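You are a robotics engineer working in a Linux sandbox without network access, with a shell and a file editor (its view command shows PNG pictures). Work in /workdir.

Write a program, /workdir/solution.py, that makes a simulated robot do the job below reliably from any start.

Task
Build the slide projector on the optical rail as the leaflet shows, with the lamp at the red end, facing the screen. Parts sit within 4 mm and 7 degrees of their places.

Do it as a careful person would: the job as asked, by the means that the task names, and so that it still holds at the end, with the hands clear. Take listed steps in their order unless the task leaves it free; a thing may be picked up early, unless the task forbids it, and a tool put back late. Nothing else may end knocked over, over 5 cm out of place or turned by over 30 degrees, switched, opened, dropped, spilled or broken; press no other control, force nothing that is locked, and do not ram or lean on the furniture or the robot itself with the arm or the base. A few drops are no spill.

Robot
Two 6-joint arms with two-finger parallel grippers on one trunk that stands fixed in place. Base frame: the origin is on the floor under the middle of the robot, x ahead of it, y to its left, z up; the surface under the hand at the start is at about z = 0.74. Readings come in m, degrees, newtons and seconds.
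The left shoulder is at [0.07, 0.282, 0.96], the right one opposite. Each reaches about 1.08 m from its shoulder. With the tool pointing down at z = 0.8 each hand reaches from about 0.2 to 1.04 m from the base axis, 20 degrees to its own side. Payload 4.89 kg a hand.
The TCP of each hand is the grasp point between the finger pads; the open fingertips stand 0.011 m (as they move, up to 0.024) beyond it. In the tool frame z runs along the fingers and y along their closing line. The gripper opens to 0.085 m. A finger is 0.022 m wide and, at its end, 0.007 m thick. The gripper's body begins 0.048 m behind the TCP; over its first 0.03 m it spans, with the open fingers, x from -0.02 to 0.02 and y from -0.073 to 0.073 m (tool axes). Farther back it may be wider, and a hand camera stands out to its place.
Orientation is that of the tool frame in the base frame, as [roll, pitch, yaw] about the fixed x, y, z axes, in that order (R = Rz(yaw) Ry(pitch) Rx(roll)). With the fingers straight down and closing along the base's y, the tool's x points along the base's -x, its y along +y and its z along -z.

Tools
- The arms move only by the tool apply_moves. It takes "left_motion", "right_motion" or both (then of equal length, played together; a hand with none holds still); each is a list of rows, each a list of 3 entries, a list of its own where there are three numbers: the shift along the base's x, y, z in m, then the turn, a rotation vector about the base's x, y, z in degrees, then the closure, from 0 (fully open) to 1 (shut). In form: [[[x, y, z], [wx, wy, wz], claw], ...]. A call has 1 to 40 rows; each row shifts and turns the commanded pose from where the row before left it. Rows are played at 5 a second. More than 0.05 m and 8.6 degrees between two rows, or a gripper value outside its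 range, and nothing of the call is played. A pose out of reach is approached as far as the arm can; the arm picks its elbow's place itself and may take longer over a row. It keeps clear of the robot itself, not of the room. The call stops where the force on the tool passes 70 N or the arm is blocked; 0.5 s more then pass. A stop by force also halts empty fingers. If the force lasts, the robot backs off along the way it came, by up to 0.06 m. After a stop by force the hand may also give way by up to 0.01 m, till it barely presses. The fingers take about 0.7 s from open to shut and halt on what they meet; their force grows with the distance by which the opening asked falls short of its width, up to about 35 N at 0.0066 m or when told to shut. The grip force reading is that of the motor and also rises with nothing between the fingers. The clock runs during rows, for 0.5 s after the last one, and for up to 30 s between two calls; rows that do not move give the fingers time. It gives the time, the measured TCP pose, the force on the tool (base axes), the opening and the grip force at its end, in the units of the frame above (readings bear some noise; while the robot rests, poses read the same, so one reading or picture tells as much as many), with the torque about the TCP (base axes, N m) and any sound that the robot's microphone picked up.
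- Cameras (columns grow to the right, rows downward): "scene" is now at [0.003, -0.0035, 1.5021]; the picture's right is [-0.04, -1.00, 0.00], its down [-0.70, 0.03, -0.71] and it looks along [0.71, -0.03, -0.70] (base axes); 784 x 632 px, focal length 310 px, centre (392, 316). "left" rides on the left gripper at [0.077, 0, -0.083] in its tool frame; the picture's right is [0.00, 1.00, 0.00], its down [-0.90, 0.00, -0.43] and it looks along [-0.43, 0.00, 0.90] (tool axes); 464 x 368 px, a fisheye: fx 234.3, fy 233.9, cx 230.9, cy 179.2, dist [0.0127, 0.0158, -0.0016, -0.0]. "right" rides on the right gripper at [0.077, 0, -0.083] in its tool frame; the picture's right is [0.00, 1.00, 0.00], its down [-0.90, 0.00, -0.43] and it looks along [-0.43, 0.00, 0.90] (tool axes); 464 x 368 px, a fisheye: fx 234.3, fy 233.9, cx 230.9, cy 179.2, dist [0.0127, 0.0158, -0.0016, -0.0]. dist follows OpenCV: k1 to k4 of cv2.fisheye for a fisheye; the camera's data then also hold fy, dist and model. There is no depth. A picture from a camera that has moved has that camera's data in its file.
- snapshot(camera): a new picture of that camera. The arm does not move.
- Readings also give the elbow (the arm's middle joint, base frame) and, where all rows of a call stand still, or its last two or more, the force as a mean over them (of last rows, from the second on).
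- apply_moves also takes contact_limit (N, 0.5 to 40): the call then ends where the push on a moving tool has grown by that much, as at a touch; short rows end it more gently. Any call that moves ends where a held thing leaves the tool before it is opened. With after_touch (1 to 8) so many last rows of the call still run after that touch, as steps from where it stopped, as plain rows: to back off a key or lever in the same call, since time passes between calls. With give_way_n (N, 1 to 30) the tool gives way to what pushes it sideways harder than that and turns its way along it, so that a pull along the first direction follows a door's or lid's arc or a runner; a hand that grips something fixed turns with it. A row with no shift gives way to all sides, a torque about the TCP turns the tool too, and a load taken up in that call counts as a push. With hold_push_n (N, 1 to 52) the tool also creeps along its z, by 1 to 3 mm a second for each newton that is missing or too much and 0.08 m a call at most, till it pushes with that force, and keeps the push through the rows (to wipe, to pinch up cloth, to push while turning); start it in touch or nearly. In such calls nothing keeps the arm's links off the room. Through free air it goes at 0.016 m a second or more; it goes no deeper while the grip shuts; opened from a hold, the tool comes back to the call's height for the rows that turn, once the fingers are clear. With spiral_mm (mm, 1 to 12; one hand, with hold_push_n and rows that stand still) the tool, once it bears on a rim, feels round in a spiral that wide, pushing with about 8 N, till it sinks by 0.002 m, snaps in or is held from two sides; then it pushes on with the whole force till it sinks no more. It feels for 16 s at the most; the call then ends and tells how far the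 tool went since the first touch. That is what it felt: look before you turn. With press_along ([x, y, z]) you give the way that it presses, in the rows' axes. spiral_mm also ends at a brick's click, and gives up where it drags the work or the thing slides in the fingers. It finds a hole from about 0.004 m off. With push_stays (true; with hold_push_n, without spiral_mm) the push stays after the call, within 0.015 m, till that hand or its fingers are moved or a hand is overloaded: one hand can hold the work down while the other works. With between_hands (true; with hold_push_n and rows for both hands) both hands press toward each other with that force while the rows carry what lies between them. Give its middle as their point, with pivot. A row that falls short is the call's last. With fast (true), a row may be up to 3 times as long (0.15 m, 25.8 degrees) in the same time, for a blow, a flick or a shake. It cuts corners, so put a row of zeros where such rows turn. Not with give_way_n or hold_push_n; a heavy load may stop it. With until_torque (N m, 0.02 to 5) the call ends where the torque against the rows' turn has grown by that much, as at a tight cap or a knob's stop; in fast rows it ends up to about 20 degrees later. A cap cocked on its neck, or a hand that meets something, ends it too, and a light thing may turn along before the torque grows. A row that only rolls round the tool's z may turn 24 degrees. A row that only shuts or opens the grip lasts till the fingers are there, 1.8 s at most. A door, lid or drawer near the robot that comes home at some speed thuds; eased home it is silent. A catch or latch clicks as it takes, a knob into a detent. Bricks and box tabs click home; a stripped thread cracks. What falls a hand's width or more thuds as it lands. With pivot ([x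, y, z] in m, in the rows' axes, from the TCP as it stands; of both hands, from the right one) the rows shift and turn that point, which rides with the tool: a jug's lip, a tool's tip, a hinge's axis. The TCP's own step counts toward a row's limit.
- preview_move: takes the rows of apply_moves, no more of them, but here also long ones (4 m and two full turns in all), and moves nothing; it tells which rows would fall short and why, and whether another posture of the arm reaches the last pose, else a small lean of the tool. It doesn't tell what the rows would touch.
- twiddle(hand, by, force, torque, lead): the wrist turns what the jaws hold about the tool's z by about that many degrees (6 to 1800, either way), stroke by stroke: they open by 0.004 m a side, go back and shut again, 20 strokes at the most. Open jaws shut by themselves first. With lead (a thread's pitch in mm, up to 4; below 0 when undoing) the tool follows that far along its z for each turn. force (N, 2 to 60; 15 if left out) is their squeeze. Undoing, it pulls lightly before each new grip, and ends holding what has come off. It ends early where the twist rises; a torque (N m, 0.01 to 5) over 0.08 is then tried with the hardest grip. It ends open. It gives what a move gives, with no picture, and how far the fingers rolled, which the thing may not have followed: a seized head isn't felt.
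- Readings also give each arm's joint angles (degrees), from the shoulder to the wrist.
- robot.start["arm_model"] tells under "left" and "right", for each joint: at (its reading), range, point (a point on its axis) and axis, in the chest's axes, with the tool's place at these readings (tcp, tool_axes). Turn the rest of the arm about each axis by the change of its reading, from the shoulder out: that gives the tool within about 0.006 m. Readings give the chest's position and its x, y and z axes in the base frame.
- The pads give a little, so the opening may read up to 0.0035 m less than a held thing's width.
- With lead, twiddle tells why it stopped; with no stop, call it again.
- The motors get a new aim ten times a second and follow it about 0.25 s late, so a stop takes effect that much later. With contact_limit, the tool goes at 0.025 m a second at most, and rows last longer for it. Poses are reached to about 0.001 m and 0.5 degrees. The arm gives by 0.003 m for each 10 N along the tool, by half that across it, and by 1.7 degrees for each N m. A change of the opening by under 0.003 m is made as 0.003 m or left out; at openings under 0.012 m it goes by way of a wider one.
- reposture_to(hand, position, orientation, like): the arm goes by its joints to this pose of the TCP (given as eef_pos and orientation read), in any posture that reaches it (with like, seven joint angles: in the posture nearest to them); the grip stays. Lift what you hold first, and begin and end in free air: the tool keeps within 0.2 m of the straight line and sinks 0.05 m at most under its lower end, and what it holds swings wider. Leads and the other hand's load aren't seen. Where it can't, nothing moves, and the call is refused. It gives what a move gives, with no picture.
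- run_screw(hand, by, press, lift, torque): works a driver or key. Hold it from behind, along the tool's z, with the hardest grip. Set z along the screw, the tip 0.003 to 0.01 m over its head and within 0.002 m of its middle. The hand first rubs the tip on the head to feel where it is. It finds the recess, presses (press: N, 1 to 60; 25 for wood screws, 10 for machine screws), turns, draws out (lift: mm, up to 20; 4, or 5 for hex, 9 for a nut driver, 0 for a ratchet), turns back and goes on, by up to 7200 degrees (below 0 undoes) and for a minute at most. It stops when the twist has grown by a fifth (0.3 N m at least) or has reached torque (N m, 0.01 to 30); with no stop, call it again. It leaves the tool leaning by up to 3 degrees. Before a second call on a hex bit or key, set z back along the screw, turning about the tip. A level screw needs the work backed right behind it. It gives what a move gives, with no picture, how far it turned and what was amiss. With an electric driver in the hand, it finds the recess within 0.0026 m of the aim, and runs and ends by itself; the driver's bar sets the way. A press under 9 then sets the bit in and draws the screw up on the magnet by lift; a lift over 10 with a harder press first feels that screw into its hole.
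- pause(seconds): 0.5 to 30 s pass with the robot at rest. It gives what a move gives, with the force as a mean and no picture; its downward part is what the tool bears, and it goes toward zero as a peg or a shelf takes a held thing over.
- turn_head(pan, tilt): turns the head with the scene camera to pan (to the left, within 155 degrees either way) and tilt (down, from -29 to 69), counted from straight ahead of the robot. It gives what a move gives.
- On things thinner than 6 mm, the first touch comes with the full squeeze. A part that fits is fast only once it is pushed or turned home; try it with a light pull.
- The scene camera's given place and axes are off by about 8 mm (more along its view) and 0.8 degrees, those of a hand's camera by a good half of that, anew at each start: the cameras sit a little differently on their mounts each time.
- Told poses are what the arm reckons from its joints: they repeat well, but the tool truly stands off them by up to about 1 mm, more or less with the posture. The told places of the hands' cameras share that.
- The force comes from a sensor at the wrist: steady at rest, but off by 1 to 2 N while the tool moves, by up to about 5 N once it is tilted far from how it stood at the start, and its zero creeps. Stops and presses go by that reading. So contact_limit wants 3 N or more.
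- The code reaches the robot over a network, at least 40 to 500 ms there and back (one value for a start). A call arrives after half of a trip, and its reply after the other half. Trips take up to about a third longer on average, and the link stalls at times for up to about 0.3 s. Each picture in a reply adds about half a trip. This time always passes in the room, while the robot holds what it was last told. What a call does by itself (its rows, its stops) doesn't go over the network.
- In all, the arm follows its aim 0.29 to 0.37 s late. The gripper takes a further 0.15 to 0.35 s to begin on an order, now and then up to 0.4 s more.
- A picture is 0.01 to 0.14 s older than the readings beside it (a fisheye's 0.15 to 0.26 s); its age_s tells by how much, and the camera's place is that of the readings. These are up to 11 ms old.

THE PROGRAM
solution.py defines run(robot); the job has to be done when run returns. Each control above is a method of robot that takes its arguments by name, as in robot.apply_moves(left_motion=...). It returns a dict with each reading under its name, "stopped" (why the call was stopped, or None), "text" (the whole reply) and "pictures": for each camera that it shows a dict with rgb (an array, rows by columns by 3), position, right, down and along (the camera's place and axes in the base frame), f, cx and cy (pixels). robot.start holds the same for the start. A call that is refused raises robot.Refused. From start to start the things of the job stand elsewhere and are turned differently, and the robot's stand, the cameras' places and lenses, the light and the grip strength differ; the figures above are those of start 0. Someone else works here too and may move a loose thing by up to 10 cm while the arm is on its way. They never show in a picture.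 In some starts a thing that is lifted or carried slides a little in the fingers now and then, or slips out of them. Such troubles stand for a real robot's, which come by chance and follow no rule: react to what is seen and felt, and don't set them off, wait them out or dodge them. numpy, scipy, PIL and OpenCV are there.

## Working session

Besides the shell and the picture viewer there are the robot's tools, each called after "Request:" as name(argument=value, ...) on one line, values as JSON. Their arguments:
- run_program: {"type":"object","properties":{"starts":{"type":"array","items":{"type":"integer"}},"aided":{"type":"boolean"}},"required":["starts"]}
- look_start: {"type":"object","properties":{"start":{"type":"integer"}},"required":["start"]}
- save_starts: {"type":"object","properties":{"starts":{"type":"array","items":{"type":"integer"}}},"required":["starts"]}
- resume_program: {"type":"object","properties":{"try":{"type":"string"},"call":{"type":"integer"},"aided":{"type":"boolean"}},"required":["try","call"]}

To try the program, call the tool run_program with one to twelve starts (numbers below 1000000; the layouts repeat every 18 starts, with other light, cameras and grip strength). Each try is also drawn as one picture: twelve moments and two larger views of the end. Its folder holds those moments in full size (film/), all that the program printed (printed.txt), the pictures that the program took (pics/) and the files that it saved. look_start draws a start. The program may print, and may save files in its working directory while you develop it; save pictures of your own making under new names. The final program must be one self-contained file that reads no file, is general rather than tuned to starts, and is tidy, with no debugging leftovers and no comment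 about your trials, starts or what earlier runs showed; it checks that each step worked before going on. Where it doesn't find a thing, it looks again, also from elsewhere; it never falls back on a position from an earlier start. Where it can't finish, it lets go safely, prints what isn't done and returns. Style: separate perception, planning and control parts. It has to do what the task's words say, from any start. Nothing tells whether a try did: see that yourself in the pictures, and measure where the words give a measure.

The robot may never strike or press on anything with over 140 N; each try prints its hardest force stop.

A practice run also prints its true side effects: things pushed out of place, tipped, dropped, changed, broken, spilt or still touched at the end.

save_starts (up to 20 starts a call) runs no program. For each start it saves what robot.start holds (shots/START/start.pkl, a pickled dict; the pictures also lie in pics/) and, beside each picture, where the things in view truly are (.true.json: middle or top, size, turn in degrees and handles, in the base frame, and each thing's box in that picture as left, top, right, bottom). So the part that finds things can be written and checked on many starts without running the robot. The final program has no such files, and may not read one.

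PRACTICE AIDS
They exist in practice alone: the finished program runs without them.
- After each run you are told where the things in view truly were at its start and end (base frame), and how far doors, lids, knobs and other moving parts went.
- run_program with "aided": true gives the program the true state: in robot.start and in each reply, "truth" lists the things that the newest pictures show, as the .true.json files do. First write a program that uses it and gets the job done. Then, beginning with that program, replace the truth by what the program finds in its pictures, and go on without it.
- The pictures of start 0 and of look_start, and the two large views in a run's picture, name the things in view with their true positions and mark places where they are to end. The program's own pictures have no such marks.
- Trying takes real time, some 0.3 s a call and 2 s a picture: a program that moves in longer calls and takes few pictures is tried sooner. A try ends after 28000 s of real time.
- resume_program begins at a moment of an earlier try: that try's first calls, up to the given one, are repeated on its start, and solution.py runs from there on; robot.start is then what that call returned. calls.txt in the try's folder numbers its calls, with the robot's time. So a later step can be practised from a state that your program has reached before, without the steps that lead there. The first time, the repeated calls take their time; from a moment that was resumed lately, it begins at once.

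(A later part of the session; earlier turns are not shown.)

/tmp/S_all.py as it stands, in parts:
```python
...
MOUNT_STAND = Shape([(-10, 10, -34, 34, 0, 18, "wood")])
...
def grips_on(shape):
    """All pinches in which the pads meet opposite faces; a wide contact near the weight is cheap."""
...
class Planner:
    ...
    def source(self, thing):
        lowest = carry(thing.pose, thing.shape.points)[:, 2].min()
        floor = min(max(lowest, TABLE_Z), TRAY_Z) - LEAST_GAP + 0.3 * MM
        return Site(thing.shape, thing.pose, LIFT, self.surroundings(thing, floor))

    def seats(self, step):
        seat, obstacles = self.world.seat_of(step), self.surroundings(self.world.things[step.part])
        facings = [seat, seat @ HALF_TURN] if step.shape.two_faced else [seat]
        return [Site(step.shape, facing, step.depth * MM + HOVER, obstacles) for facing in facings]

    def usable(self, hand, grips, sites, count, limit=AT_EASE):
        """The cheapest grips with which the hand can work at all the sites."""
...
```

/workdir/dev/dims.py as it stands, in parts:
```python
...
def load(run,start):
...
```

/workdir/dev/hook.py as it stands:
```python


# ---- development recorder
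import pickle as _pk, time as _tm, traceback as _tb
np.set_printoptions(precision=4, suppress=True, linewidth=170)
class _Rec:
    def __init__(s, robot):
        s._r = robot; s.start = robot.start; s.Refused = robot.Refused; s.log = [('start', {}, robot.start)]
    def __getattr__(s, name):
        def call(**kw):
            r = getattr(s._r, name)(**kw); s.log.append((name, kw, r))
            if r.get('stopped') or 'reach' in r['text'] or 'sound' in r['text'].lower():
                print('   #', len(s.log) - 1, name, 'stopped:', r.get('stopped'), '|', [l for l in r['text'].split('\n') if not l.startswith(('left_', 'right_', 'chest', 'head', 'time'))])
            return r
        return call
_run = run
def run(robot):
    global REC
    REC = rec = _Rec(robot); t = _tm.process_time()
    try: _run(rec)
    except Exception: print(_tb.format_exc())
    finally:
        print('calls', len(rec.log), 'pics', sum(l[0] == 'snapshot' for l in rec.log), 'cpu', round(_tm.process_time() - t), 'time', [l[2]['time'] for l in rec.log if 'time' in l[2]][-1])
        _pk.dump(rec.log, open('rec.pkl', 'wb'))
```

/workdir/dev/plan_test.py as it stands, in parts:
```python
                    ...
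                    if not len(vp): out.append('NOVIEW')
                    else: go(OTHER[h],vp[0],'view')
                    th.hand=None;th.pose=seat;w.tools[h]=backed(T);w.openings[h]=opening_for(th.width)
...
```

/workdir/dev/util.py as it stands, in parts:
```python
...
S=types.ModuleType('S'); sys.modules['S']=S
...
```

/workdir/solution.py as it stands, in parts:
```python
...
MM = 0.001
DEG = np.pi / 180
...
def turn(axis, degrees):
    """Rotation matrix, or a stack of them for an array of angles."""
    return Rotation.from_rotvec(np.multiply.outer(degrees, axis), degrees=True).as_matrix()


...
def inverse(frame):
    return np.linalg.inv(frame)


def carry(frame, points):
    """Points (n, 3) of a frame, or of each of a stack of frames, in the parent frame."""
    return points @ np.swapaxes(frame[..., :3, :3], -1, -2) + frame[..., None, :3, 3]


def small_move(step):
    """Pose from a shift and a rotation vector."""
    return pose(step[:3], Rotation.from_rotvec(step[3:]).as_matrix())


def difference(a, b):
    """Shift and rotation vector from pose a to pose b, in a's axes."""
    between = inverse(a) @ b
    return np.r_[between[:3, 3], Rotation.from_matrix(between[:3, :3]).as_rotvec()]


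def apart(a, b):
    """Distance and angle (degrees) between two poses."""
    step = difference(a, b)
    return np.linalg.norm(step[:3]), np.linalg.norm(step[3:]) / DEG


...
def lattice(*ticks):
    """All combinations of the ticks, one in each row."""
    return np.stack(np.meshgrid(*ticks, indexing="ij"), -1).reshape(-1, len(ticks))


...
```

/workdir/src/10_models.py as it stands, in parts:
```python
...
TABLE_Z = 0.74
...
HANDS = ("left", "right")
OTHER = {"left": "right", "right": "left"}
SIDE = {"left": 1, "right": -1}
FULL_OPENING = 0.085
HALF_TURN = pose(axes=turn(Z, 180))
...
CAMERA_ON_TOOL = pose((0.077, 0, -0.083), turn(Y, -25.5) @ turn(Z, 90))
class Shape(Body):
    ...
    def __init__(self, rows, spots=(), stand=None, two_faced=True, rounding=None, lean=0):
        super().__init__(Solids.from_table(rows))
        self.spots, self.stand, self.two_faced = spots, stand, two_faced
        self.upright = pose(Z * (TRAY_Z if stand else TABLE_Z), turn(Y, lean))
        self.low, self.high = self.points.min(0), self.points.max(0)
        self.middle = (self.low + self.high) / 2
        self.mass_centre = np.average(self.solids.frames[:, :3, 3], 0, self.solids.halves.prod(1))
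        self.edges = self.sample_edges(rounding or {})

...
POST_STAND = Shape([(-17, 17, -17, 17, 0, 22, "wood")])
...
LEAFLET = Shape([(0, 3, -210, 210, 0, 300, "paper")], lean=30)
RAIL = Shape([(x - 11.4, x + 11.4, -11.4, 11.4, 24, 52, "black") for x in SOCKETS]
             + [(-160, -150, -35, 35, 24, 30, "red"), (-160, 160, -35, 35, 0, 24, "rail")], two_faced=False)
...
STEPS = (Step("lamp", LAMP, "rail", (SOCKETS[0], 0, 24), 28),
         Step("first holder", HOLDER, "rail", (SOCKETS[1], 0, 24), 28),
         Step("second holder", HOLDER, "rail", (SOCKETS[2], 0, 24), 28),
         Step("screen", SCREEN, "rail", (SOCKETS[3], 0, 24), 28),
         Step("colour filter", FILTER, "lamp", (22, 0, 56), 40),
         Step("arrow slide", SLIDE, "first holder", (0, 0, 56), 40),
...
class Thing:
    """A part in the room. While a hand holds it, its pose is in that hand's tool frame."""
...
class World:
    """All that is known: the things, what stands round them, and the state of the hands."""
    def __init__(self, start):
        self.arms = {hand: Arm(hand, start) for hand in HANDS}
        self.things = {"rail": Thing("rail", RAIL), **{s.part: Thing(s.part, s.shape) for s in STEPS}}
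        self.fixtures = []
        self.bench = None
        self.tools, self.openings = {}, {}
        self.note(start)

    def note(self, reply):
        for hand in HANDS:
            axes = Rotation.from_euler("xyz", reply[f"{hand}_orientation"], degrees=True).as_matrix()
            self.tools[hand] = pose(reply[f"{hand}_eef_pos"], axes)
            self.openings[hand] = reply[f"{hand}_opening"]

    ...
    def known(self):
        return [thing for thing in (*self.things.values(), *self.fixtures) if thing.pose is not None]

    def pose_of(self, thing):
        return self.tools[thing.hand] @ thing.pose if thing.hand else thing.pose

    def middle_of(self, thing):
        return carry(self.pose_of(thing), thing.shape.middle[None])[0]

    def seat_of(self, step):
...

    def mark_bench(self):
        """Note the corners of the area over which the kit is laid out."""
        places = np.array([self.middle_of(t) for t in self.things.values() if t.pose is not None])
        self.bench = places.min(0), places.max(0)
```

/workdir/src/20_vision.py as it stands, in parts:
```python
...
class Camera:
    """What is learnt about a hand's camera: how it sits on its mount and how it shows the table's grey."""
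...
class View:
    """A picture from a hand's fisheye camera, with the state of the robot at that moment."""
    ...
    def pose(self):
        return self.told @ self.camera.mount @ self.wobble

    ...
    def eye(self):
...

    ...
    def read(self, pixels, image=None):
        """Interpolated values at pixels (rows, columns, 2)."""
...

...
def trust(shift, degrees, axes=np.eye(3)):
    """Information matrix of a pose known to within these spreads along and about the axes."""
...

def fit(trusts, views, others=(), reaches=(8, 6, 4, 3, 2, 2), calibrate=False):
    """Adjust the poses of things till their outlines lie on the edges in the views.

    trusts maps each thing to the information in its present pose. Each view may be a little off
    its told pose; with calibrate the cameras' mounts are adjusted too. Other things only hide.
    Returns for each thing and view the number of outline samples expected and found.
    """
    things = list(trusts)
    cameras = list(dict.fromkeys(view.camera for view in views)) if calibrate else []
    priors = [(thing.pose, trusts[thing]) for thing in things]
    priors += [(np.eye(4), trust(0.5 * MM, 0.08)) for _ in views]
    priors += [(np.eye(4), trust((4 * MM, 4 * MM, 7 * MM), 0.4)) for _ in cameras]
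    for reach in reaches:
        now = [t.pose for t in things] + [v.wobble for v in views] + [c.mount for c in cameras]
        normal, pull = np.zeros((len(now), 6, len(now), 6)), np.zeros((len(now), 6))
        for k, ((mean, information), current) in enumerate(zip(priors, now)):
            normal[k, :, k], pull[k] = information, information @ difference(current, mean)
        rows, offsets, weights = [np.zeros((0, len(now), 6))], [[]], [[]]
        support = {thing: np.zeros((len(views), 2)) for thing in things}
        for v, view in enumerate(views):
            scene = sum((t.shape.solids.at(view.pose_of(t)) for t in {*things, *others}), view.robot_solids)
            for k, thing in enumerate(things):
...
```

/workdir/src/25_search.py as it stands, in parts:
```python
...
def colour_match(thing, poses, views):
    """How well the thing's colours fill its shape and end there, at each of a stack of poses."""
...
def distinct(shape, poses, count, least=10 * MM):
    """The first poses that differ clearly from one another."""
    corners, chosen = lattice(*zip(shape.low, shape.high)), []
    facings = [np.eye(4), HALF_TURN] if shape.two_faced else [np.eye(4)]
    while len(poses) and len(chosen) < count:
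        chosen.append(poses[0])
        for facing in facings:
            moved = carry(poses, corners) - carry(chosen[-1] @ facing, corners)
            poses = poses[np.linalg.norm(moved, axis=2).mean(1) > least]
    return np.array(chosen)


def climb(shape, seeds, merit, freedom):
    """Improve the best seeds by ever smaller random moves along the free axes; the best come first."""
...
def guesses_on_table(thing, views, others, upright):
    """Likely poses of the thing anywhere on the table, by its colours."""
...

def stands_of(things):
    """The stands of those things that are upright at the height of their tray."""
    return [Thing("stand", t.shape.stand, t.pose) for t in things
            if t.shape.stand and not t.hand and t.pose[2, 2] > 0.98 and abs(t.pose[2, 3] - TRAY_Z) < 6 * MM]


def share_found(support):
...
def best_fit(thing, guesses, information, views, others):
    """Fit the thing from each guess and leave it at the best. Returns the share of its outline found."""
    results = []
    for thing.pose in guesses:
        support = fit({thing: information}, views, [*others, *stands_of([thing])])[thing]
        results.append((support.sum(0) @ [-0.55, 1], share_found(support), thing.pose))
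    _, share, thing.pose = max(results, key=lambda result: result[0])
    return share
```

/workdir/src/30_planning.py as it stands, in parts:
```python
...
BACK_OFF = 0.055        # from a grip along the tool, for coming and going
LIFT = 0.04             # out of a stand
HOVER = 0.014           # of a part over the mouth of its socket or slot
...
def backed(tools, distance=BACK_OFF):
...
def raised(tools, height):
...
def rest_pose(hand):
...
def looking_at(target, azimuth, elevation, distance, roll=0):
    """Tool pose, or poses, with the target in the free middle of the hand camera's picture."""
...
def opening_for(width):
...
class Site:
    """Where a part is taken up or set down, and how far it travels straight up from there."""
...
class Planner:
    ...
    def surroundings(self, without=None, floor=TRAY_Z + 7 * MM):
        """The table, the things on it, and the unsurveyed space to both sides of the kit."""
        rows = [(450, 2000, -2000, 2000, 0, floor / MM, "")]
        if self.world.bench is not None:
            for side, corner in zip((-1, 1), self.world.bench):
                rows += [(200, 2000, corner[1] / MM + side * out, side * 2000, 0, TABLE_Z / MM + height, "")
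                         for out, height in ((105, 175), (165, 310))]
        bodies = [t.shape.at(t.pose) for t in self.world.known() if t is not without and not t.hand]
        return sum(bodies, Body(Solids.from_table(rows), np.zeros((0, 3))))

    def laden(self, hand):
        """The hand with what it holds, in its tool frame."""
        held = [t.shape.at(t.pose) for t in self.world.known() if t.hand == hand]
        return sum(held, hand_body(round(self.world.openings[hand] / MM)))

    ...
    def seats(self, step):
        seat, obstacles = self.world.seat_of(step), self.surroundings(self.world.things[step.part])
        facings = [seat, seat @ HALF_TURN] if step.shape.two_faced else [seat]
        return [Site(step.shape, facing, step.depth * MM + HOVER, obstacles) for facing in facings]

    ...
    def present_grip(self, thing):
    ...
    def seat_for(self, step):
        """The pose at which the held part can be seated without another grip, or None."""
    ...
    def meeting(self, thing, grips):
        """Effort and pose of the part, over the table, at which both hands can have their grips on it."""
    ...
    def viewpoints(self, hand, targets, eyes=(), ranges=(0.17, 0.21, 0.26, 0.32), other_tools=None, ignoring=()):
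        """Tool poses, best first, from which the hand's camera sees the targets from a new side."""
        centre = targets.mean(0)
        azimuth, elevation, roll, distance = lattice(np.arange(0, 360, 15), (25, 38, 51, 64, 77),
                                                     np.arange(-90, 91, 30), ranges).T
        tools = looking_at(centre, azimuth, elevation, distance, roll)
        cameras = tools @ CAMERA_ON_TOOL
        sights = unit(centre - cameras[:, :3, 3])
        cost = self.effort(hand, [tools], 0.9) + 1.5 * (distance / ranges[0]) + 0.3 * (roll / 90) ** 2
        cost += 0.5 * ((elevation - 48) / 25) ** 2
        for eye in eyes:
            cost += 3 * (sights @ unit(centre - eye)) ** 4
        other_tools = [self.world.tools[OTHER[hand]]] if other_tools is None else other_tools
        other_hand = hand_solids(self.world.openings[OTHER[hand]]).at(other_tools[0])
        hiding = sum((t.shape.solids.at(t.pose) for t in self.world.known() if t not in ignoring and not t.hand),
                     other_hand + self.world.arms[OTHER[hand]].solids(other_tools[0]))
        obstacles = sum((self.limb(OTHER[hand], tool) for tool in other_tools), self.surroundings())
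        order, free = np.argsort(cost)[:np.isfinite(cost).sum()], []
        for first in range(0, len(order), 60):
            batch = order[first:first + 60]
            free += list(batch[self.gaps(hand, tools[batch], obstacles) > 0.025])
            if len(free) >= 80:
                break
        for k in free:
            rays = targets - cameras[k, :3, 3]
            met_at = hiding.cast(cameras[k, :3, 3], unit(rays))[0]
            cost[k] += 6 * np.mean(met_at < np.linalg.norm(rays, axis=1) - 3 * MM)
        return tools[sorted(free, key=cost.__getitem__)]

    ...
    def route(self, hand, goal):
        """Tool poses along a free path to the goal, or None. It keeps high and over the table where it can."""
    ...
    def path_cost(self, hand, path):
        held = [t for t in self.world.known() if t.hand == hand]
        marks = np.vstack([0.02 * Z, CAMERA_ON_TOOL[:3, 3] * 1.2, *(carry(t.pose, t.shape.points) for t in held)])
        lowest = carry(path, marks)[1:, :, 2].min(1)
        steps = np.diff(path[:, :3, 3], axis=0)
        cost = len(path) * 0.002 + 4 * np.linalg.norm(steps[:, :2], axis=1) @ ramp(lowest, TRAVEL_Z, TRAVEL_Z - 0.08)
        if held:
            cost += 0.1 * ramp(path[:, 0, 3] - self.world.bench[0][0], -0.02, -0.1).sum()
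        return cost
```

```bash
cd /workdir && python3 - <<'E'
p='src/20_vision.py';s=open(p).read()
s=s.replace("def fit(trusts, views, others=(), reaches=(8, 6, 4, 3, 2, 2), calibrate=False):","def fit(trusts, views, others=(), first_reach=8, calibrate=False):")
s=s.replace("    for reach in reaches:\n","    for reach in np.geomspace(first_reach, 1.6, 7).round():\n")
open(p,'w').write(s)
p='src/25_search.py';s=open(p).read()
s=s.replace("[*others, *stands_of([thing])])[thing]","[*others, *stands_of([thing])], reach)[thing]").replace("    results = []\n    for thing.pose","    results, reach = [], 24 if thing.shape is LEAFLET else 8\n    for thing.pose")
s=s.replace('''def stands_of(''','''def guesses_in_hand(thing, views):
    """Likely poses of a held thing that may have slid or swivelled between the pads."""
    x, z, swivel = lattice(*[np.linspace(-1, 1, 9)] * 3).T
    seeds = pose(np.outer(x, X) * 0.024 + np.outer(z, Z) * 0.024, turn(Y, swivel * 48)) @ thing.pose
    poses = climb(thing.shape, seeds, lambda trials: colour_match(thing, trials, views), [1, 0, 1, 0, 1, 0])
    return distinct(thing.shape, poses, 5, 4 * MM)


def levelled(thing):
    """The upright pose nearest to the thing's present one."""
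    yaw = np.arctan2(-thing.pose[0, 1], thing.pose[1, 1]) / DEG
    middle = carry(thing.pose, thing.shape.middle[None])[0]
    level = pose(axes=turn(Z, yaw)) @ thing.shape.upright
    return pose((middle - carry(level, thing.shape.middle[None])[0]) * [1, 1, 0]) @ level


def stands_of(''')
open(p,'w').write(s)

p='src/10_models.py';s=open(p).read()
s=s.replace('''        self.things = {"rail": Thing("rail", RAIL), **{s.part: Thing(s.part, s.shape) for s in STEPS}}
''','''        shapes = {"leaflet": LEAFLET, "rail": RAIL, **{step.part: step.shape for step in STEPS}}
        self.things = {name: Thing(name, shape) for name, shape in shapes.items()}
''')
s=s.replace("for t in self.things.values() if t.pose is not None])","for t in self.known() if t.shape is not LEAFLET and not t.hand])")
s=s.replace('''    def pose_of(self, thing):''','''    def resting(self):
        return [thing for thing in self.known() if not thing.hand]

    def held(self, hand):
        return [thing for thing in self.things.values() if thing.hand == hand]

    def pose_of(self, thing):''')
s=s.replace('''    def mark_bench(self):''','''    def misfit(self, step):
        """Distance and angle by which the part is off its seat."""
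        thing, centre = self.things[step.part], pose(step.shape.middle)
        if thing.pose is None or self.things[step.base].pose is None:
            return np.inf, np.inf
        return min((apart(self.seat_of(step) @ facing @ centre, self.pose_of(thing) @ centre)
                    for facing in step.shape.facings), key=lambda off: off[1])

    def is_seated(self, step):
        distance, angle = self.misfit(step)
        return not self.things[step.part].hand and distance < 3.2 * MM and angle < 6

    def mark_bench(self):''')
s=s.replace("self.spots, self.stand, self.two_faced = spots, stand, two_faced","self.spots, self.stand = spots, stand\n        self.facings = [np.eye(4), HALF_TURN] if two_faced else [np.eye(4)]")
open(p,'w').write(s)
p='src/25_search.py';s=open(p).read()
s=s.replace("    facings = [np.eye(4), HALF_TURN] if shape.two_faced else [np.eye(4)]\n","").replace("for facing in facings:","for facing in shape.facings:")
open(p,'w').write(s)
p='src/30_planning.py';s=open(p).read()
s=s.replace('''        facings = [seat, seat @ HALF_TURN] if step.shape.two_faced else [seat]
        return [Site(step.shape, facing, step.depth * MM + HOVER, obstacles) for facing in facings]''','''        return [Site(step.shape, seat @ facing, step.depth * MM + HOVER, obstacles) for facing in step.shape.facings]''')
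s=s.replace("for t in self.world.known() if t is not without and not t.hand]","for t in self.world.resting() if t is not without]").replace("for t in self.world.known() if t.hand == hand]\n        return sum","for t in self.world.held(hand)]\n        return sum")
s=s.replace("held = [t for t in self.world.known() if t.hand == hand]","held = self.world.held(hand)").replace("for t in self.world.known() if t not in ignoring and not t.hand)","for t in self.world.resting() if t not in ignoring)")
s=s.replace('''"""Tool poses, best first, from''','''"""Costs and tool poses, best first, from''').replace("return tools[sorted(free, key=cost.__getitem__)]","return [(cost[k], tools[k]) for k in sorted(free, key=cost.__getitem__)]")
open(p,'w').write(s)
p='dev/plan_test.py';s=open(p).read()
s=s.replace("vp[0],'view'","vp[0][1],'view'")
open(p,'w').write(s)
E
cat > src/40_control.py <<'E'

# ======================================================================================
# Control
# ======================================================================================


class Setback(Exception):
    """Something did not go as planned; the step is taken up again from what is seen then."""


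class Control:
    def __init__(self, robot, world, planner):
        self.robot, self.world, self.planner, self.reply = robot, world, planner, robot.start
        self.claws = {hand: 0.0 for hand in HANDS}
        self.cameras = {hand: Camera() for hand in HANDS}

    def play(self, hand, path, **limits):
        """Move the tool through the poses, one row for each. Returns why it stopped early, or None."""
        for first in range(0, len(path), 40):
            poses = np.array([self.world.tools[hand], *path[first:first + 40]])
            shifts = np.diff(poses[:, :3, 3], axis=0)
            turns = Rotation.from_matrix(poses[1:, :3, :3] @ poses[:-1, :3, :3].transpose(0, 2, 1))
            rows = [[shift.round(6).tolist(), swing.round(4).tolist(), self.claws[hand]]
                    for shift, swing in zip(shifts, turns.as_rotvec(degrees=True))]
            try:
                self.reply = self.robot.apply_moves(**{f"{hand}_motion": rows}, **limits)
            except self.robot.Refused as refusal:
                raise Setback(f"a move was refused: {refusal}") from refusal
            self.world.note(self.reply)
            self.check_loads()
            if self.reply["stopped"]:
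                return self.reply["stopped"]
            distance, angle = apart(self.world.tools[hand], poses[-1])
            if distance > 8 * MM or angle > 4:
                return "it fell short"
        return None

    def check_loads(self):
        for thing in self.world.things.values():
            if thing.hand and self.world.openings[thing.hand] < 0.3 * MM:
                thing.hand = thing.pose = None
                raise Setback(f"the {thing.name} slipped out of the fingers")

    def follow(self, hand, path):
        """Travel a finely stepped path: slowly at its ends, several steps to a row between them."""
        chosen, last = [], self.world.tools[hand]
        for k, tool in enumerate(path[:-1]):
            distance, angle = apart(last, path[k + 1])
            if distance > min(0.038, 0.012 + 0.003 * min(k, len(path) - 2 - k)) or angle > 8.3:
                chosen.append(last := tool)
        stopped = self.play(hand, chosen + [path[-1]] * 3)
        if stopped:
            raise Setback(f"the {hand} arm stopped on its way: {stopped}")

    def travel(self, hand, goal):
        path = self.planner.route(hand, goal)
        if path is None:
            raise Setback(f"the {hand} arm has no free way")
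        self.follow(hand, path)

    def park(self, hand):
        if apart(self.world.tools[hand], rest_pose(hand))[0] > 0.01:
            self.travel(hand, rest_pose(hand))
        if not self.world.held(hand) and self.claws[hand]:
            self.set_opening(hand, FULL_OPENING)

    def straight(self, hand, goal, pace=10 * MM, **limits):
        start = self.world.tools[hand]
        distance, angle = apart(start, goal)
        shares = np.linspace(0, 1, 2 + int(max(distance / pace, angle / 3)))[1:]
        line = [start @ small_move(difference(start, goal) * share) for share in shares]
        return self.play(hand, line + [goal] * 2, **limits)

    def set_opening(self, hand, opening):
        self.claws[hand] = float(np.clip(1 - opening / FULL_OPENING, 0, 1))
        self.play(hand, [self.world.tools[hand]] * 3)

    def force(self, hand):
        return np.array(self.reply[f"{hand}_force"])

    def look(self, hand):
        return View(self.cameras[hand], self.robot.snapshot(camera=hand)["pictures"][hand], self.world)

    def grasp(self, hand, thing, grip):
        """From the backed-off pose, close in on the thing and pinch it. Returns its pose in the tool frame."""
        place = self.world.pose_of(thing)
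        tool = place @ grip.tool
        self.straight(hand, backed(tool, BACK_OFF - 8 * MM))
        if not self.straight(hand, tool, 5 * MM, contact_limit=5):
            self.set_opening(hand, 0)
            log('grasp', hand, grip.width, self.world.openings[hand], self.force(hand), self.reply[f"{hand}_gripper_force"])
            if max(0.3 * MM, grip.width - 4.5 * MM) < self.world.openings[hand] < grip.width + 3 * MM:
                return inverse(self.world.tools[hand]) @ place
            self.set_opening(hand, opening_for(grip.width))
        self.straight(hand, backed(tool))
        raise Setback(f"the fingers did not close on the {thing.name} as they should")

    def let_go(self, hand, width):
        self.set_opening(hand, opening_for(width))
        self.straight(hand, backed(self.world.tools[hand]))
E
cat > src/50_job.py <<'E'

# ======================================================================================
# Job
# ======================================================================================

STANDING = trust((0.01, 0.01, 0.002), (1, 1, 10))
ANYHOW = trust(0.01, 15)
SEEN = 0.6              # share of an outline that has to be found
# Where the left camera looks (x, y), azimuth, elevation and range; the right one is mirrored.
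SWEEPS = (((0.82, 0.33, 0, 50, 0.42), (1.0, 0.03, -8, 33, 0.56), (0.83, 0.33, 55, 55, 0.4),
           (0.86, 0.04, -60, 52, 0.4), (0.85, 0.3, -45, 65, 0.42)),
          ((0.75, 0.4, 20, 80, 0.42), (1.0, 0.35, 25, 45, 0.45), (0.72, 0.1, -20, 80, 0.38),
           (0.98, 0.1, -35, 50, 0.4)))


class Lookout:
    """Moves the cameras to where they can tell where things are."""

    def __init__(self, world, planner, control):
        self.world, self.planner, self.control = world, planner, control

    def sweep(self, stations):
        views = []
        for hand in HANDS:
            if not self.world.held(hand):
                self.control.park(OTHER[hand])
                for x, y, azimuth, elevation, distance in stations:
                    target = np.array([x, y * SIDE[hand], TABLE_Z + 0.02])
                    path = self.planner.route(hand, looking_at(target, azimuth * SIDE[hand], elevation, distance))
                    if path is not None:
                        self.control.follow(hand, path)
                        views.append(self.control.look(hand))
                self.control.park(hand)
        return views

    def first_survey(self):
        """Find all that stands upright, and learn on it how the cameras sit."""
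        world, views = self.world, self.sweep(SWEEPS[0])
        for thing in world.things.values():
            others = world.known() + stands_of(world.known())
            found = best_fit(thing, guesses_on_table(thing, views, others, True), STANDING, views, others) > 0.5
            thing.pose = levelled(thing) if found else None
        fit(dict.fromkeys(world.known(), STANDING), views, stands_of(world.known()), calibrate=True)
        self.survey(views)
        rail = world.things["rail"]
        if rail.pose is not None:
            for hand in HANDS:
                views += self.circle(hand, rail, 3)
                self.control.park(hand)
            kit = [t for t in world.things.values() if t.pose is not None and t.shape is not LEAFLET]
            support = fit(dict.fromkeys(kit, trust(5 * MM, 3)), views, world.known(), calibrate=True)
            log('calibrated', [c.mount[:3, 3] / MM for c in self.control.cameras.values()], [round(share_found(s), 2) for s in support.values()])
            for t in kit: check(world, t, 'first')

    def survey(self, views=None):
        """Check all resting things in a sweep over the table, and search for those that are not in place."""
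        world, views = self.world, views or self.sweep(SWEEPS[0])
        kit = [thing for thing in world.things.values() if not thing.hand]
        for thing in kit:
            if thing.pose is not None and not self.confirm(thing, views, trust(MM, 1), 0.7):
                thing.pose = None
        for stations in ((), SWEEPS[1]):
            if any(thing.pose is None for thing in kit):
                views = views + self.sweep(stations)
                for thing in kit:
                    if thing.pose is None:
                        self.search(thing, views)
        self.note_stands()
        if world.resting():
            world.mark_bench()

    def search(self, thing, views):
        others = self.world.resting()
        others += stands_of(others)
        guesses = guesses_on_table(thing, views, [t for t in others if t.name != "stand"], True)
        share = best_fit(thing, guesses, STANDING, views, others)
        if share < 0.75 and thing.shape.stand:
            guesses = [thing.pose, *guesses_on_table(thing, views, others, False)]
            share = best_fit(thing, guesses, ANYHOW, views, others)
        log('search', thing.name, share)
        check(self.world, thing, 'search')
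        if share < SEEN:
            thing.pose = None

    def note_stands(self):
        """Remember the stands as obstacles. Those for posts are at the four corners of a rectangle."""
        world = self.world
        for stand in stands_of(world.resting()):
            world.fixtures = [old for old in world.fixtures if apart(old.pose, stand.pose)[0] > 0.03] + [stand]
        corners = [stand.pose for stand in world.fixtures if stand.shape is POST_STAND]
        if len(corners) == 3:
            a, b, c = max(itertools.permutations(corners), key=lambda order: apart(*order[:2])[0])
            world.fixtures.append(Thing("stand", POST_STAND, pose((b - c)[:3, 3]) @ a))

    def confirm(self, thing, views, information, needed=SEEN):
        """Refine the thing's pose if the views show it there."""
        before = thing.pose
        support = fit({thing: information}, views, self.world.known() + stands_of(self.world.resting()))[thing]
        log('confirm', thing.name, support.sum(0), round(share_found(support), 2), np.round(np.array(apart(before, thing.pose)) * [1000, 1], 1))
        if share_found(support) < needed:
            thing.pose = before
        return thing.pose is not before

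    def take_viewpoint(self, hand, options):
        for _, tool in options[:20:4]:
            path = self.planner.route(hand, tool)
            if path is not None:
                self.control.follow(hand, path)
                return True
        return False

    def marks_on(self, thing):
        return carry(self.world.pose_of(thing), thing.shape.points[::3])

    def circle(self, hand, thing, count):
        """Close views of the thing from different sides."""
        views = []
        for _ in range(count):
            options = self.planner.viewpoints(hand, self.marks_on(thing), [v.eye for v in views], ignoring=[thing])
            if self.take_viewpoint(hand, options):
                views.append(self.control.look(hand))
        return views

    def inspect(self, thing):
        """Measure a resting thing from near by. Returns whether it is where it was thought to be."""
        hand = "left" if self.world.middle_of(thing)[1] > 0 else "right"
        self.control.park(OTHER[hand])
        views = self.circle(hand, thing, 2)
        return bool(views) and self.confirm(thing, views, trust(3 * MM, 4))

    def locate(self, thing):
        if thing.pose is None or not self.inspect(thing):
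            self.survey()
            if thing.pose is None or not self.inspect(thing):
                thing.pose = None
                raise Setback(f"the {thing.name} is not to be seen")
        check(self.world, thing, 'locate')

    def measure_held(self, thing, views, bases=()):
        """Measure how the thing sits in the fingers, together with the resting things that it has to meet."""
        trusts = {base: trust(1.5 * MM, 1) for base in bases}
        trusts[thing] = trust((5 * MM, MM, 5 * MM), (1.5, 10, 1.5), thing.pose[:3, :3].T)
        before = thing.pose
        best_fit(thing, [thing.pose, *guesses_in_hand(thing, views)], trusts[thing], views, self.world.known())
        support = fit(trusts, views, self.world.known(), 6)
        log('held', thing.name, {t.name: s.astype(int).tolist() for t, s in support.items()}, np.round(difference(inverse(before), inverse(thing.pose)) * np.repeat([1000, 57.3], 3), 1))
        for t in trusts: check(self.world, t, 'held')
        return [t for t in trusts if share_found(support[t]) < SEEN]


class Job:
    def __init__(self, robot):
        self.world = World(robot.start)
        self.planner = Planner(self.world)
        self.control = Control(robot, self.world, self.planner)
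        self.lookout = Lookout(self.world, self.planner, self.control)

    def run(self):
        for hand in HANDS:
            tool = self.world.tools[hand]
            self.control.straight(hand, raised(tool, rest_pose(hand)[2, 3] - tool[2, 3]), 0.025)
        self.lookout.first_survey()
        for step in STEPS:
            if not self.carry_out(step):
                print('not done', step.part)
                break
        for hand in HANDS:
            self.control.park(hand)

    def carry_out(self, step):
        thing = self.world.things[step.part]
        for _ in range(3):
            log('=====', step.part)
            try:
                if not thing.hand:
                    self.lookout.locate(thing)
                    if self.world.is_seated(step):
                        return True
                    self.pick(step)
                for _ in range(3):
                    if self.planner.seat_for(step) is None:
                        self.hand_over(step)
                self.insert(step)
                if self.world.is_seated(step):
                    return True
            except Setback as setback:
                print(f"{step.part}: {setback}")
                log('SETBACK', setback)
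            for hand in HANDS:
                if not self.world.held(hand):
                    self.control.park(hand)
        return False

    def next_grip(self, step):
        choice = self.planner.next_grip(step)
        if choice is None:
            raise Setback("no grip leads to the seat")
        log('grip', choice[0], choice[1].width, choice[1].tool[:3, 2], choice[1].tool[:3, 3], choice[1].cost)
        return choice

    def pick(self, step):
        thing, control = self.world.things[step.part], self.control
        hand, grip = self.next_grip(step)
        control.park(OTHER[hand])
        control.set_opening(hand, opening_for(grip.width))
        control.travel(hand, backed(thing.pose @ grip.tool))
        if not self.lookout.confirm(thing, [control.look(hand)], trust(MM, 1), 0.5):
            raise Setback(f"the {thing.name} is no longer where it was")
        thing.pose, thing.hand, thing.width = control.grasp(hand, thing, grip), hand, grip.width
        control.straight(hand, raised(self.world.tools[hand], LIFT), 5 * MM)

    def hand_over(self, step):
        thing, control = self.world.things[step.part], self.control
        giver, width = thing.hand, thing.width
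        taker, grip = self.next_grip(step)
        _, place = self.planner.meeting(thing, {giver: self.planner.present_grip(thing)[0], taker: grip})
        control.park(taker)
        control.travel(giver, place @ inverse(thing.pose))
        control.set_opening(taker, opening_for(grip.width))
        control.travel(taker, backed(place @ grip.tool))
        if self.lookout.measure_held(thing, [control.look(hand) for hand in HANDS]):
            raise Setback(f"the {thing.name} is not seen in the fingers")
        thing.pose, thing.hand, thing.width = control.grasp(taker, thing, grip), taker, grip.width
        control.let_go(giver, width)
        control.park(giver)

    def insert(self, step):
        world, control = self.world, self.control
        thing, base = world.things[step.part], world.things[step.base]
        hand, observer, depth = thing.hand, OTHER[thing.hand], step.depth * MM
        seat = self.planner.seat_for(step)
        if seat is None:
            raise Setback("the seat is out of reach")
        on_base = inverse(base.pose) @ seat

        def tool_at(height):
            return base.pose @ on_base @ pose(Z * height) @ inverse(thing.pose)

        control.park(observer)
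        control.travel(hand, tool_at(depth + HOVER))
        marks = np.vstack([self.lookout.marks_on(thing), carry(seat, lattice([-0.01, 0.01], np.linspace(-0.02, 0.02, 5), [depth]))])
        self.lookout.take_viewpoint(observer, self.planner.viewpoints(
            observer, marks, [(world.tools[hand] @ CAMERA_ON_TOOL)[:3, 3]],
            other_tools=[world.tools[hand], tool_at(0), backed(tool_at(0))]))
        for height in (depth + 6 * MM, None):
            unseen = self.lookout.measure_held(thing, [control.look(h) for h in HANDS], [base])
            if unseen:
                raise Setback(f"the {unseen[0].name} is not where it was")
            if height:
                control.straight(hand, tool_at(height))
        control.straight(hand, tool_at(depth + 3 * MM))
        zero = control.force(hand)
        for height in (depth - 8 * MM, 5 * MM, -4 * MM):
            stopped = control.straight(hand, tool_at(height), 2 * MM, contact_limit=6)
            log('insert', height, stopped, difference(tool_at(0) @ thing.pose, world.pose_of(thing)) * np.repeat([1000, 57.3], 3), control.force(hand) - zero)
        thing.pose, thing.hand = world.pose_of(thing), None
        control.let_go(hand, thing.width)
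        fit({thing: trust(2 * MM, 2), base: trust(MM, 1)}, [control.look(h) for h in HANDS], world.known())
        log('seated', world.misfit(step))
        check(world, thing, 'seated')
        control.park(observer)
        control.park(hand)


def run(robot):
    Job(robot).run()
E
python3 - <<'E'
p='/workdir/dev/hook.py';s=open(p).read()
s=s.replace("print('   #', len(s.log) - 1, name,","log('   ', name,").replace("'left_', 'right_'","'left', 'right'")
s=s.replace("_run = run\n",'''_NAMES = {'rail': 'optical rail', 'lamp': 'projector lamp', 'first holder': 'slot holder', 'second holder': 'slot holder', 'screen': 'projection screen', 'colour filter': 'colour filter', 'arrow slide': 'arrow slide', 'lens': 'mounted lens'}
_LOG = []
def log(*a): _LOG.append(f'#{len(REC.log) - 1} ' + ' '.join(str(x) for x in a))
def check(world, thing, tag):
    for n, kw, r in REC.log[::-1][:40]:
        if n == 'snapshot':
            T = [t for t in r.get('truth', []) if t['name'] == _NAMES.get(thing.name)]
            if T:
                t = min(T, key=lambda t: np.linalg.norm(world.middle_of(thing) - t['centre'])); P = world.pose_of(thing)
                return log('      err', tag, thing.name, ((world.middle_of(thing) - t['centre']) * 1000).round(1), 'yaw', round(np.degrees(np.arctan2(P[1, 0], P[0, 0])), 1), t['yaw'], 'tilt', round(np.degrees(np.arccos(min(1, P[2, 2]))), 1), t['tilt'])
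_run = run
''').replace("        _pk.dump(","        open('log.txt', 'w').write('\\n'.join(_LOG) + '\\n')\n        _pk.dump(")
open(p,'w').write(s)
E
cat > dev/build.sh <<'E'
cd /workdir; cat src/*.py dev/hook.py > solution.py; python3 -c "import solution"
E
sh dev/build.sh
```

```text
(no output)
```

Request:
run_program(starts=[9], aided=true)

```text
start 9: the program ran to its end; ended at 286 s after 83 calls; force stops 0; side effects: none; picture: runs/009_start9/film.png
truly, at the start (base frame, m): optical rail middle [0.813, 0.032, 0.766], turned -132.0 degrees; projector lamp middle [0.825, 0.288, 0.796], turned -89.0 degrees; slot holder middle [0.695, 0.288, 0.793], turned -89.0 degrees; slot holder middle [0.824, 0.39, 0.793], turned -89.0 degrees; projection screen middle [0.694, 0.388, 0.807], turned -89.0 degrees; colour filter middle [0.754, -0.297, 0.776], turned -89.0 degrees; arrow slide middle [0.755, -0.362, 0.776], turned -89.0 degrees; mounted lens middle [0.752, -0.232, 0.776], turned -89.0 degrees; optics post tray middle [0.764, 0.339, 0.753], turned -89.0 degrees; optics mount tray middle [0.794, -0.296, 0.751], turned -89.0 degrees
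truly, at the end (base frame, m): optical rail middle [0.813, 0.032, 0.766], turned -132.0 degrees; projector lamp middle [0.895, 0.123, 0.815], turned -132.0 degrees; slot holder middle [0.695, 0.288, 0.793], turned -89.0 degrees; slot holder middle [0.824, 0.39, 0.793], turned -89.0 degrees; projection screen middle [0.694, 0.388, 0.807], turned -89.0 degrees; colour filter middle [0.754, -0.297, 0.776], turned -89.0 degrees; arrow slide middle [0.755, -0.362, 0.776], turned -89.0 degrees; mounted lens middle [0.752, -0.232, 0.776], turned -89.0 degrees; empty can middle [0.445, -0.66, 0.957], turned 180.0 degrees; empty can middle [0.36, -0.66, 0.957], turned 180.0 degrees
truly, parts that move: sandwich press switch turns from -7 (shut) to 7 (open) degrees: -7 at the start, -7 to -7 on the way, -7 at the end
first holder: no grip leads to the seat
first holder: no grip leads to the seat
first holder: no grip leads to the seat
not done first holder
calls 84 pics 31 cpu 23 time 286.1
```

```bash
cd /workdir; cat runs/009_start9/log.txt
```

```text
#25 confirm leaflet [825. 757.] 0.91 [0.3 0.1]
#25 confirm rail [2103. 2017.] 0.95 [0.2 0. ]
#25 confirm lamp [974. 857.] 0.87 [0.1 0.1]
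#25 confirm first holder [907. 827.] 0.9 [0.1 0. ]
#25 confirm second holder [913. 826.] 0.89 [0.1 0. ]
#25 confirm screen [687. 655.] 0.94 [0.1 0.1]
#25 confirm colour filter [319. 282.] 0.86 [0.6 0.3]
#25 confirm arrow slide [308. 274.] 0.86 [1.  0.5]
#25 confirm lens [426. 396.] 0.91 [0.1 0.1]
#39 calibrated [array([ 2.8175, -5.0304, -0.7375]), array([ -3.3842,  -0.9987, -10.3549])] [np.float64(0.95), np.float64(0.86), np.float64(0.9), np.float64(0.9), np.float64(0.94), np.float64(0.81), np.float64(0.88), np.float64(0.89)]
#39       err first rail [ 0.1 -0.8 -0.6] yaw -131.9 -132.0 tilt 0.2 0
#39       err first lamp [ 0.3 -0.3 -0.2] yaw -89.1 -89.0 tilt 0.2 0
#39       err first first holder [ 0.1 -0.3 -0.2] yaw -89.2 -89.0 tilt 0.2 0
#39       err first second holder [ 0.1 -0.3 -0.2] yaw -89.2 -89.0 tilt 0.2 0
#39       err first screen [-0.9 -0.3  0.1] yaw 91.5 -89.0 tilt 0.1 0
#39       err first colour filter [-0.2  0.3 -1.2] yaw -89.1 -89.0 tilt 1.0 0
#39       err first arrow slide [ 0.8 -0.8  0.3] yaw -89.0 -89.0 tilt 1.8 0
#39       err first lens [ 0.4 -0.1 -1.1] yaw -88.7 -89.0 tilt 0.2 0
#39 ===== lamp
#43 confirm lamp [256. 238.] 0.89 [0.3 0.2]
#43       err locate lamp [ 0.2 -0.7 -0.2] yaw -89.2 -89.0 tilt 0.1 0
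#43 grip left 0.04 [ 0.      0.1736 -0.9848] [-0.004  -0.0031  0.1054] 0.39455579103816746
#46 confirm lamp [133. 129.] 0.9 [0.1 0.3]
#49 grasp left 0.04 0.04 [0.  0.5 0.5] 26.3
#54 held lamp {'rail': [[268, 263], [223, 215]], 'lamp': [[97, 74], [156, 148]]} [-0.2 -0.7  0.1 -0.1 -0.2  0.2]
#54       err held rail [ 0.1 -0.7 -0.8] yaw -131.9 -132.0 tilt 0.4 0
#54       err held lamp [0.2 0.  0.1] yaw -131.7 -132.0 tilt 0.4 1
#57 held lamp {'rail': [[255, 246], [219, 209]], 'lamp': [[94, 82], [155, 148]]} [ 0.1  0.2  0.2  0.1  0.  -0.1]
#57       err held rail [ 0.2 -0.8 -0.6] yaw -131.8 -132.0 tilt 0.3 0
#57       err held lamp [ 0.3 -0.2 -0.3] yaw -131.8 -132.0 tilt 0.4 1
#59 insert 0.02 None [ 0.3557 -0.2673 19.6744 -0.3239 -0.2227 -0.4158] [ 0.1 -0.2 -0.4]
#60 insert 0.005 None [-0.1575 -0.2412  5.4705 -0.0233  0.069   0.0368] [-0.8 -0.5 -0.2]
#61     apply_moves stopped: stopped in row 7 (left hand): the force on the tool changed by as much as was asked; the commanded pose now lies on the row's line, as far along as the tool got | ["stopped in row 7 (left hand): the force on the tool changed by as much as was asked; the commanded pose now lies on the row's line, as far along as the tool got"]
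#61 insert -0.004 stopped in row 7 (left hand): the force on the tool changed by as much as was asked; the commanded pose now lies on the row's line, as far along as the tool got [-0.1277  0.3961  0.3797  0.0767  0.0689  0.037 ] [-0.2 -0.2  1.4]
#65 seated (np.float64(0.0005129521115583358), np.float64(0.5279204312132858))
#65       err seated lamp [ 0.6  0.1 -0.4] yaw -131.8 -132.0 tilt 0.2 0
#68 ===== first holder
#72 confirm first holder [255. 234.] 0.88 [0.5 0.3]
#72       err locate first holder [ 0.1 -0.5 -0.3] yaw -89.3 -89.0 tilt 0.1 0
#72 SETBACK no grip leads to the seat
#73 ===== first holder
#77 confirm first holder [247. 211.] 0.82 [0.4 0.2]
#77       err locate first holder [ 0.1 -0.8 -0.3] yaw -89.2 -89.0 tilt 0.2 0
#77 SETBACK no grip leads to the seat
#78 ===== first holder
#82 confirm first holder [255. 233.] 0.88 [0.1 0.1]
#82       err locate first holder [ 0.1 -0.7 -0.3] yaw -89.3 -89.0 tilt 0.2 0
#82 SETBACK no grip leads to the seat
```

```bash
cd /workdir; cat >> dev/util.py <<'E'
class Stop(BaseException): pass
class Fake:
    class Refused(Exception): pass
    def __init__(s,run,upto): s.L=pickle.load(open(f'/workdir/runs/{run}/rec.pkl','rb')); s.start=s.L[0][2]; s.k=0; s.upto=min(upto,len(s.L)-1)
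    def __getattr__(s,n):
        def call(**kw):
            if s.k>=s.upto: raise Stop
            s.k+=1
            if s.L[s.k][0]!=n: print('diverged at',s.k); raise Stop
            return s.L[s.k][2]
        return call
S.log=lambda *a:None; S.check=lambda *a:None
def state(run,call):
    """world as the program knew it just before making call+1"""
    L=pickle.load(open(f'/workdir/runs/{run}/rec.pkl','rb')); ST=pickle.load(open(f'/workdir/runs/{run}/states.pkl','rb'))
    f=Fake(run,10**9); f.k=call; j=Job(f); w=j.world; d=ST[min(call,len(ST)-1)]
    for n,(p,h,wd) in d['things'].items(): t=w.things[n]; t.pose,t.hand,t.width=p,h,wd
    w.fixtures=[Thing('stand',POST_STAND if k else MOUNT_STAND,p) for k,p in d['fix']]; w.bench=d['bench']; w.tools=d['tools']; w.openings=d['open']
    for h in HANDS: j.control.cameras[h].mount,j.control.cameras[h].grey=d['cams'][h]
    return j
E
python3 - <<'E'
p='/workdir/dev/hook.py';s=open(p).read()
s=s.replace("            r = getattr(s._r, name)(**kw);","            _state()\n            r = getattr(s._r, name)(**kw);")
s=s.replace("_run = run\n",'''_ST = []
_init = Job.__init__
def _new(s, robot):
    global JOB
    _init(s, robot); JOB = s
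Job.__init__ = _new
def _state():
    w = JOB.world
    _ST.append(dict(things={n: (t.pose, t.hand, t.width) for n, t in w.things.items()}, fix=[(t.shape is POST_STAND, t.pose) for t in w.fixtures], bench=w.bench, tools=dict(w.tools), open=dict(w.openings), cams={h: (c.mount, c.grey) for h, c in JOB.control.cameras.items()}))
_run = run
''').replace("        _pk.dump(rec.log","        _state(); _pk.dump(_ST, open('states.pkl', 'wb'))\n        _pk.dump(rec.log")
s=s.replace("r.get('stopped'), '|', ","")
open(p,'w').write(s)
E
cat > /tmp/t.py <<'E'
import sys; sys.path.insert(0,'/workdir/dev')
from util import *
j=Job(Fake('009_start9',72))
try: j.run()
except Stop: pass
w=j.world;P=j.planner;st=STEPS[1];t=w.things[st.part];G=grips_on(t.shape)
print(w.bench,w.things['leaflet'].pose, t.pose)
for h in HANDS:
    print(h,len(P.usable(h,G,[P.source(t)],200)),[len(P.usable(h,G,[s],200)) for s in P.seats(st)])
E
python3 /tmp/t.py
```

```text
first holder: no grip leads to the seat
(array([ 0.6931, -0.3626,  0.7517]), array([0.8254, 0.3897, 0.8068])) [[ 0.8704  0.0352  0.4911  1.0309]
 [-0.0304  0.9994 -0.0177  0.0345]
 [-0.4915  0.0005  0.8709  0.7438]
 [ 0.      0.      0.      1.    ]] [[ 0.0119  0.9999  0.0016  0.695 ]
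 [-0.9999  0.0119  0.0001  0.2875]
 [ 0.     -0.0016  1.      0.7447]
 [ 0.      0.      0.      1.    ]]
left 0 [204, 204]
right 0 [175, 175]
```

```bash
cd /workdir; python3 - <<'E'
p='src/25_search.py';s=open(p).read()
s=s.replace('''        results.append((support.sum''','''        if any(t is not thing and t.shape is thing.shape and apart(t.pose, thing.pose)[0] < 0.02 for t in others):
            support[:, 1] = 0
        results.append((support.sum''')
open(p,'w').write(s)
E
sh dev/build.sh
```

```text
(no output)
```

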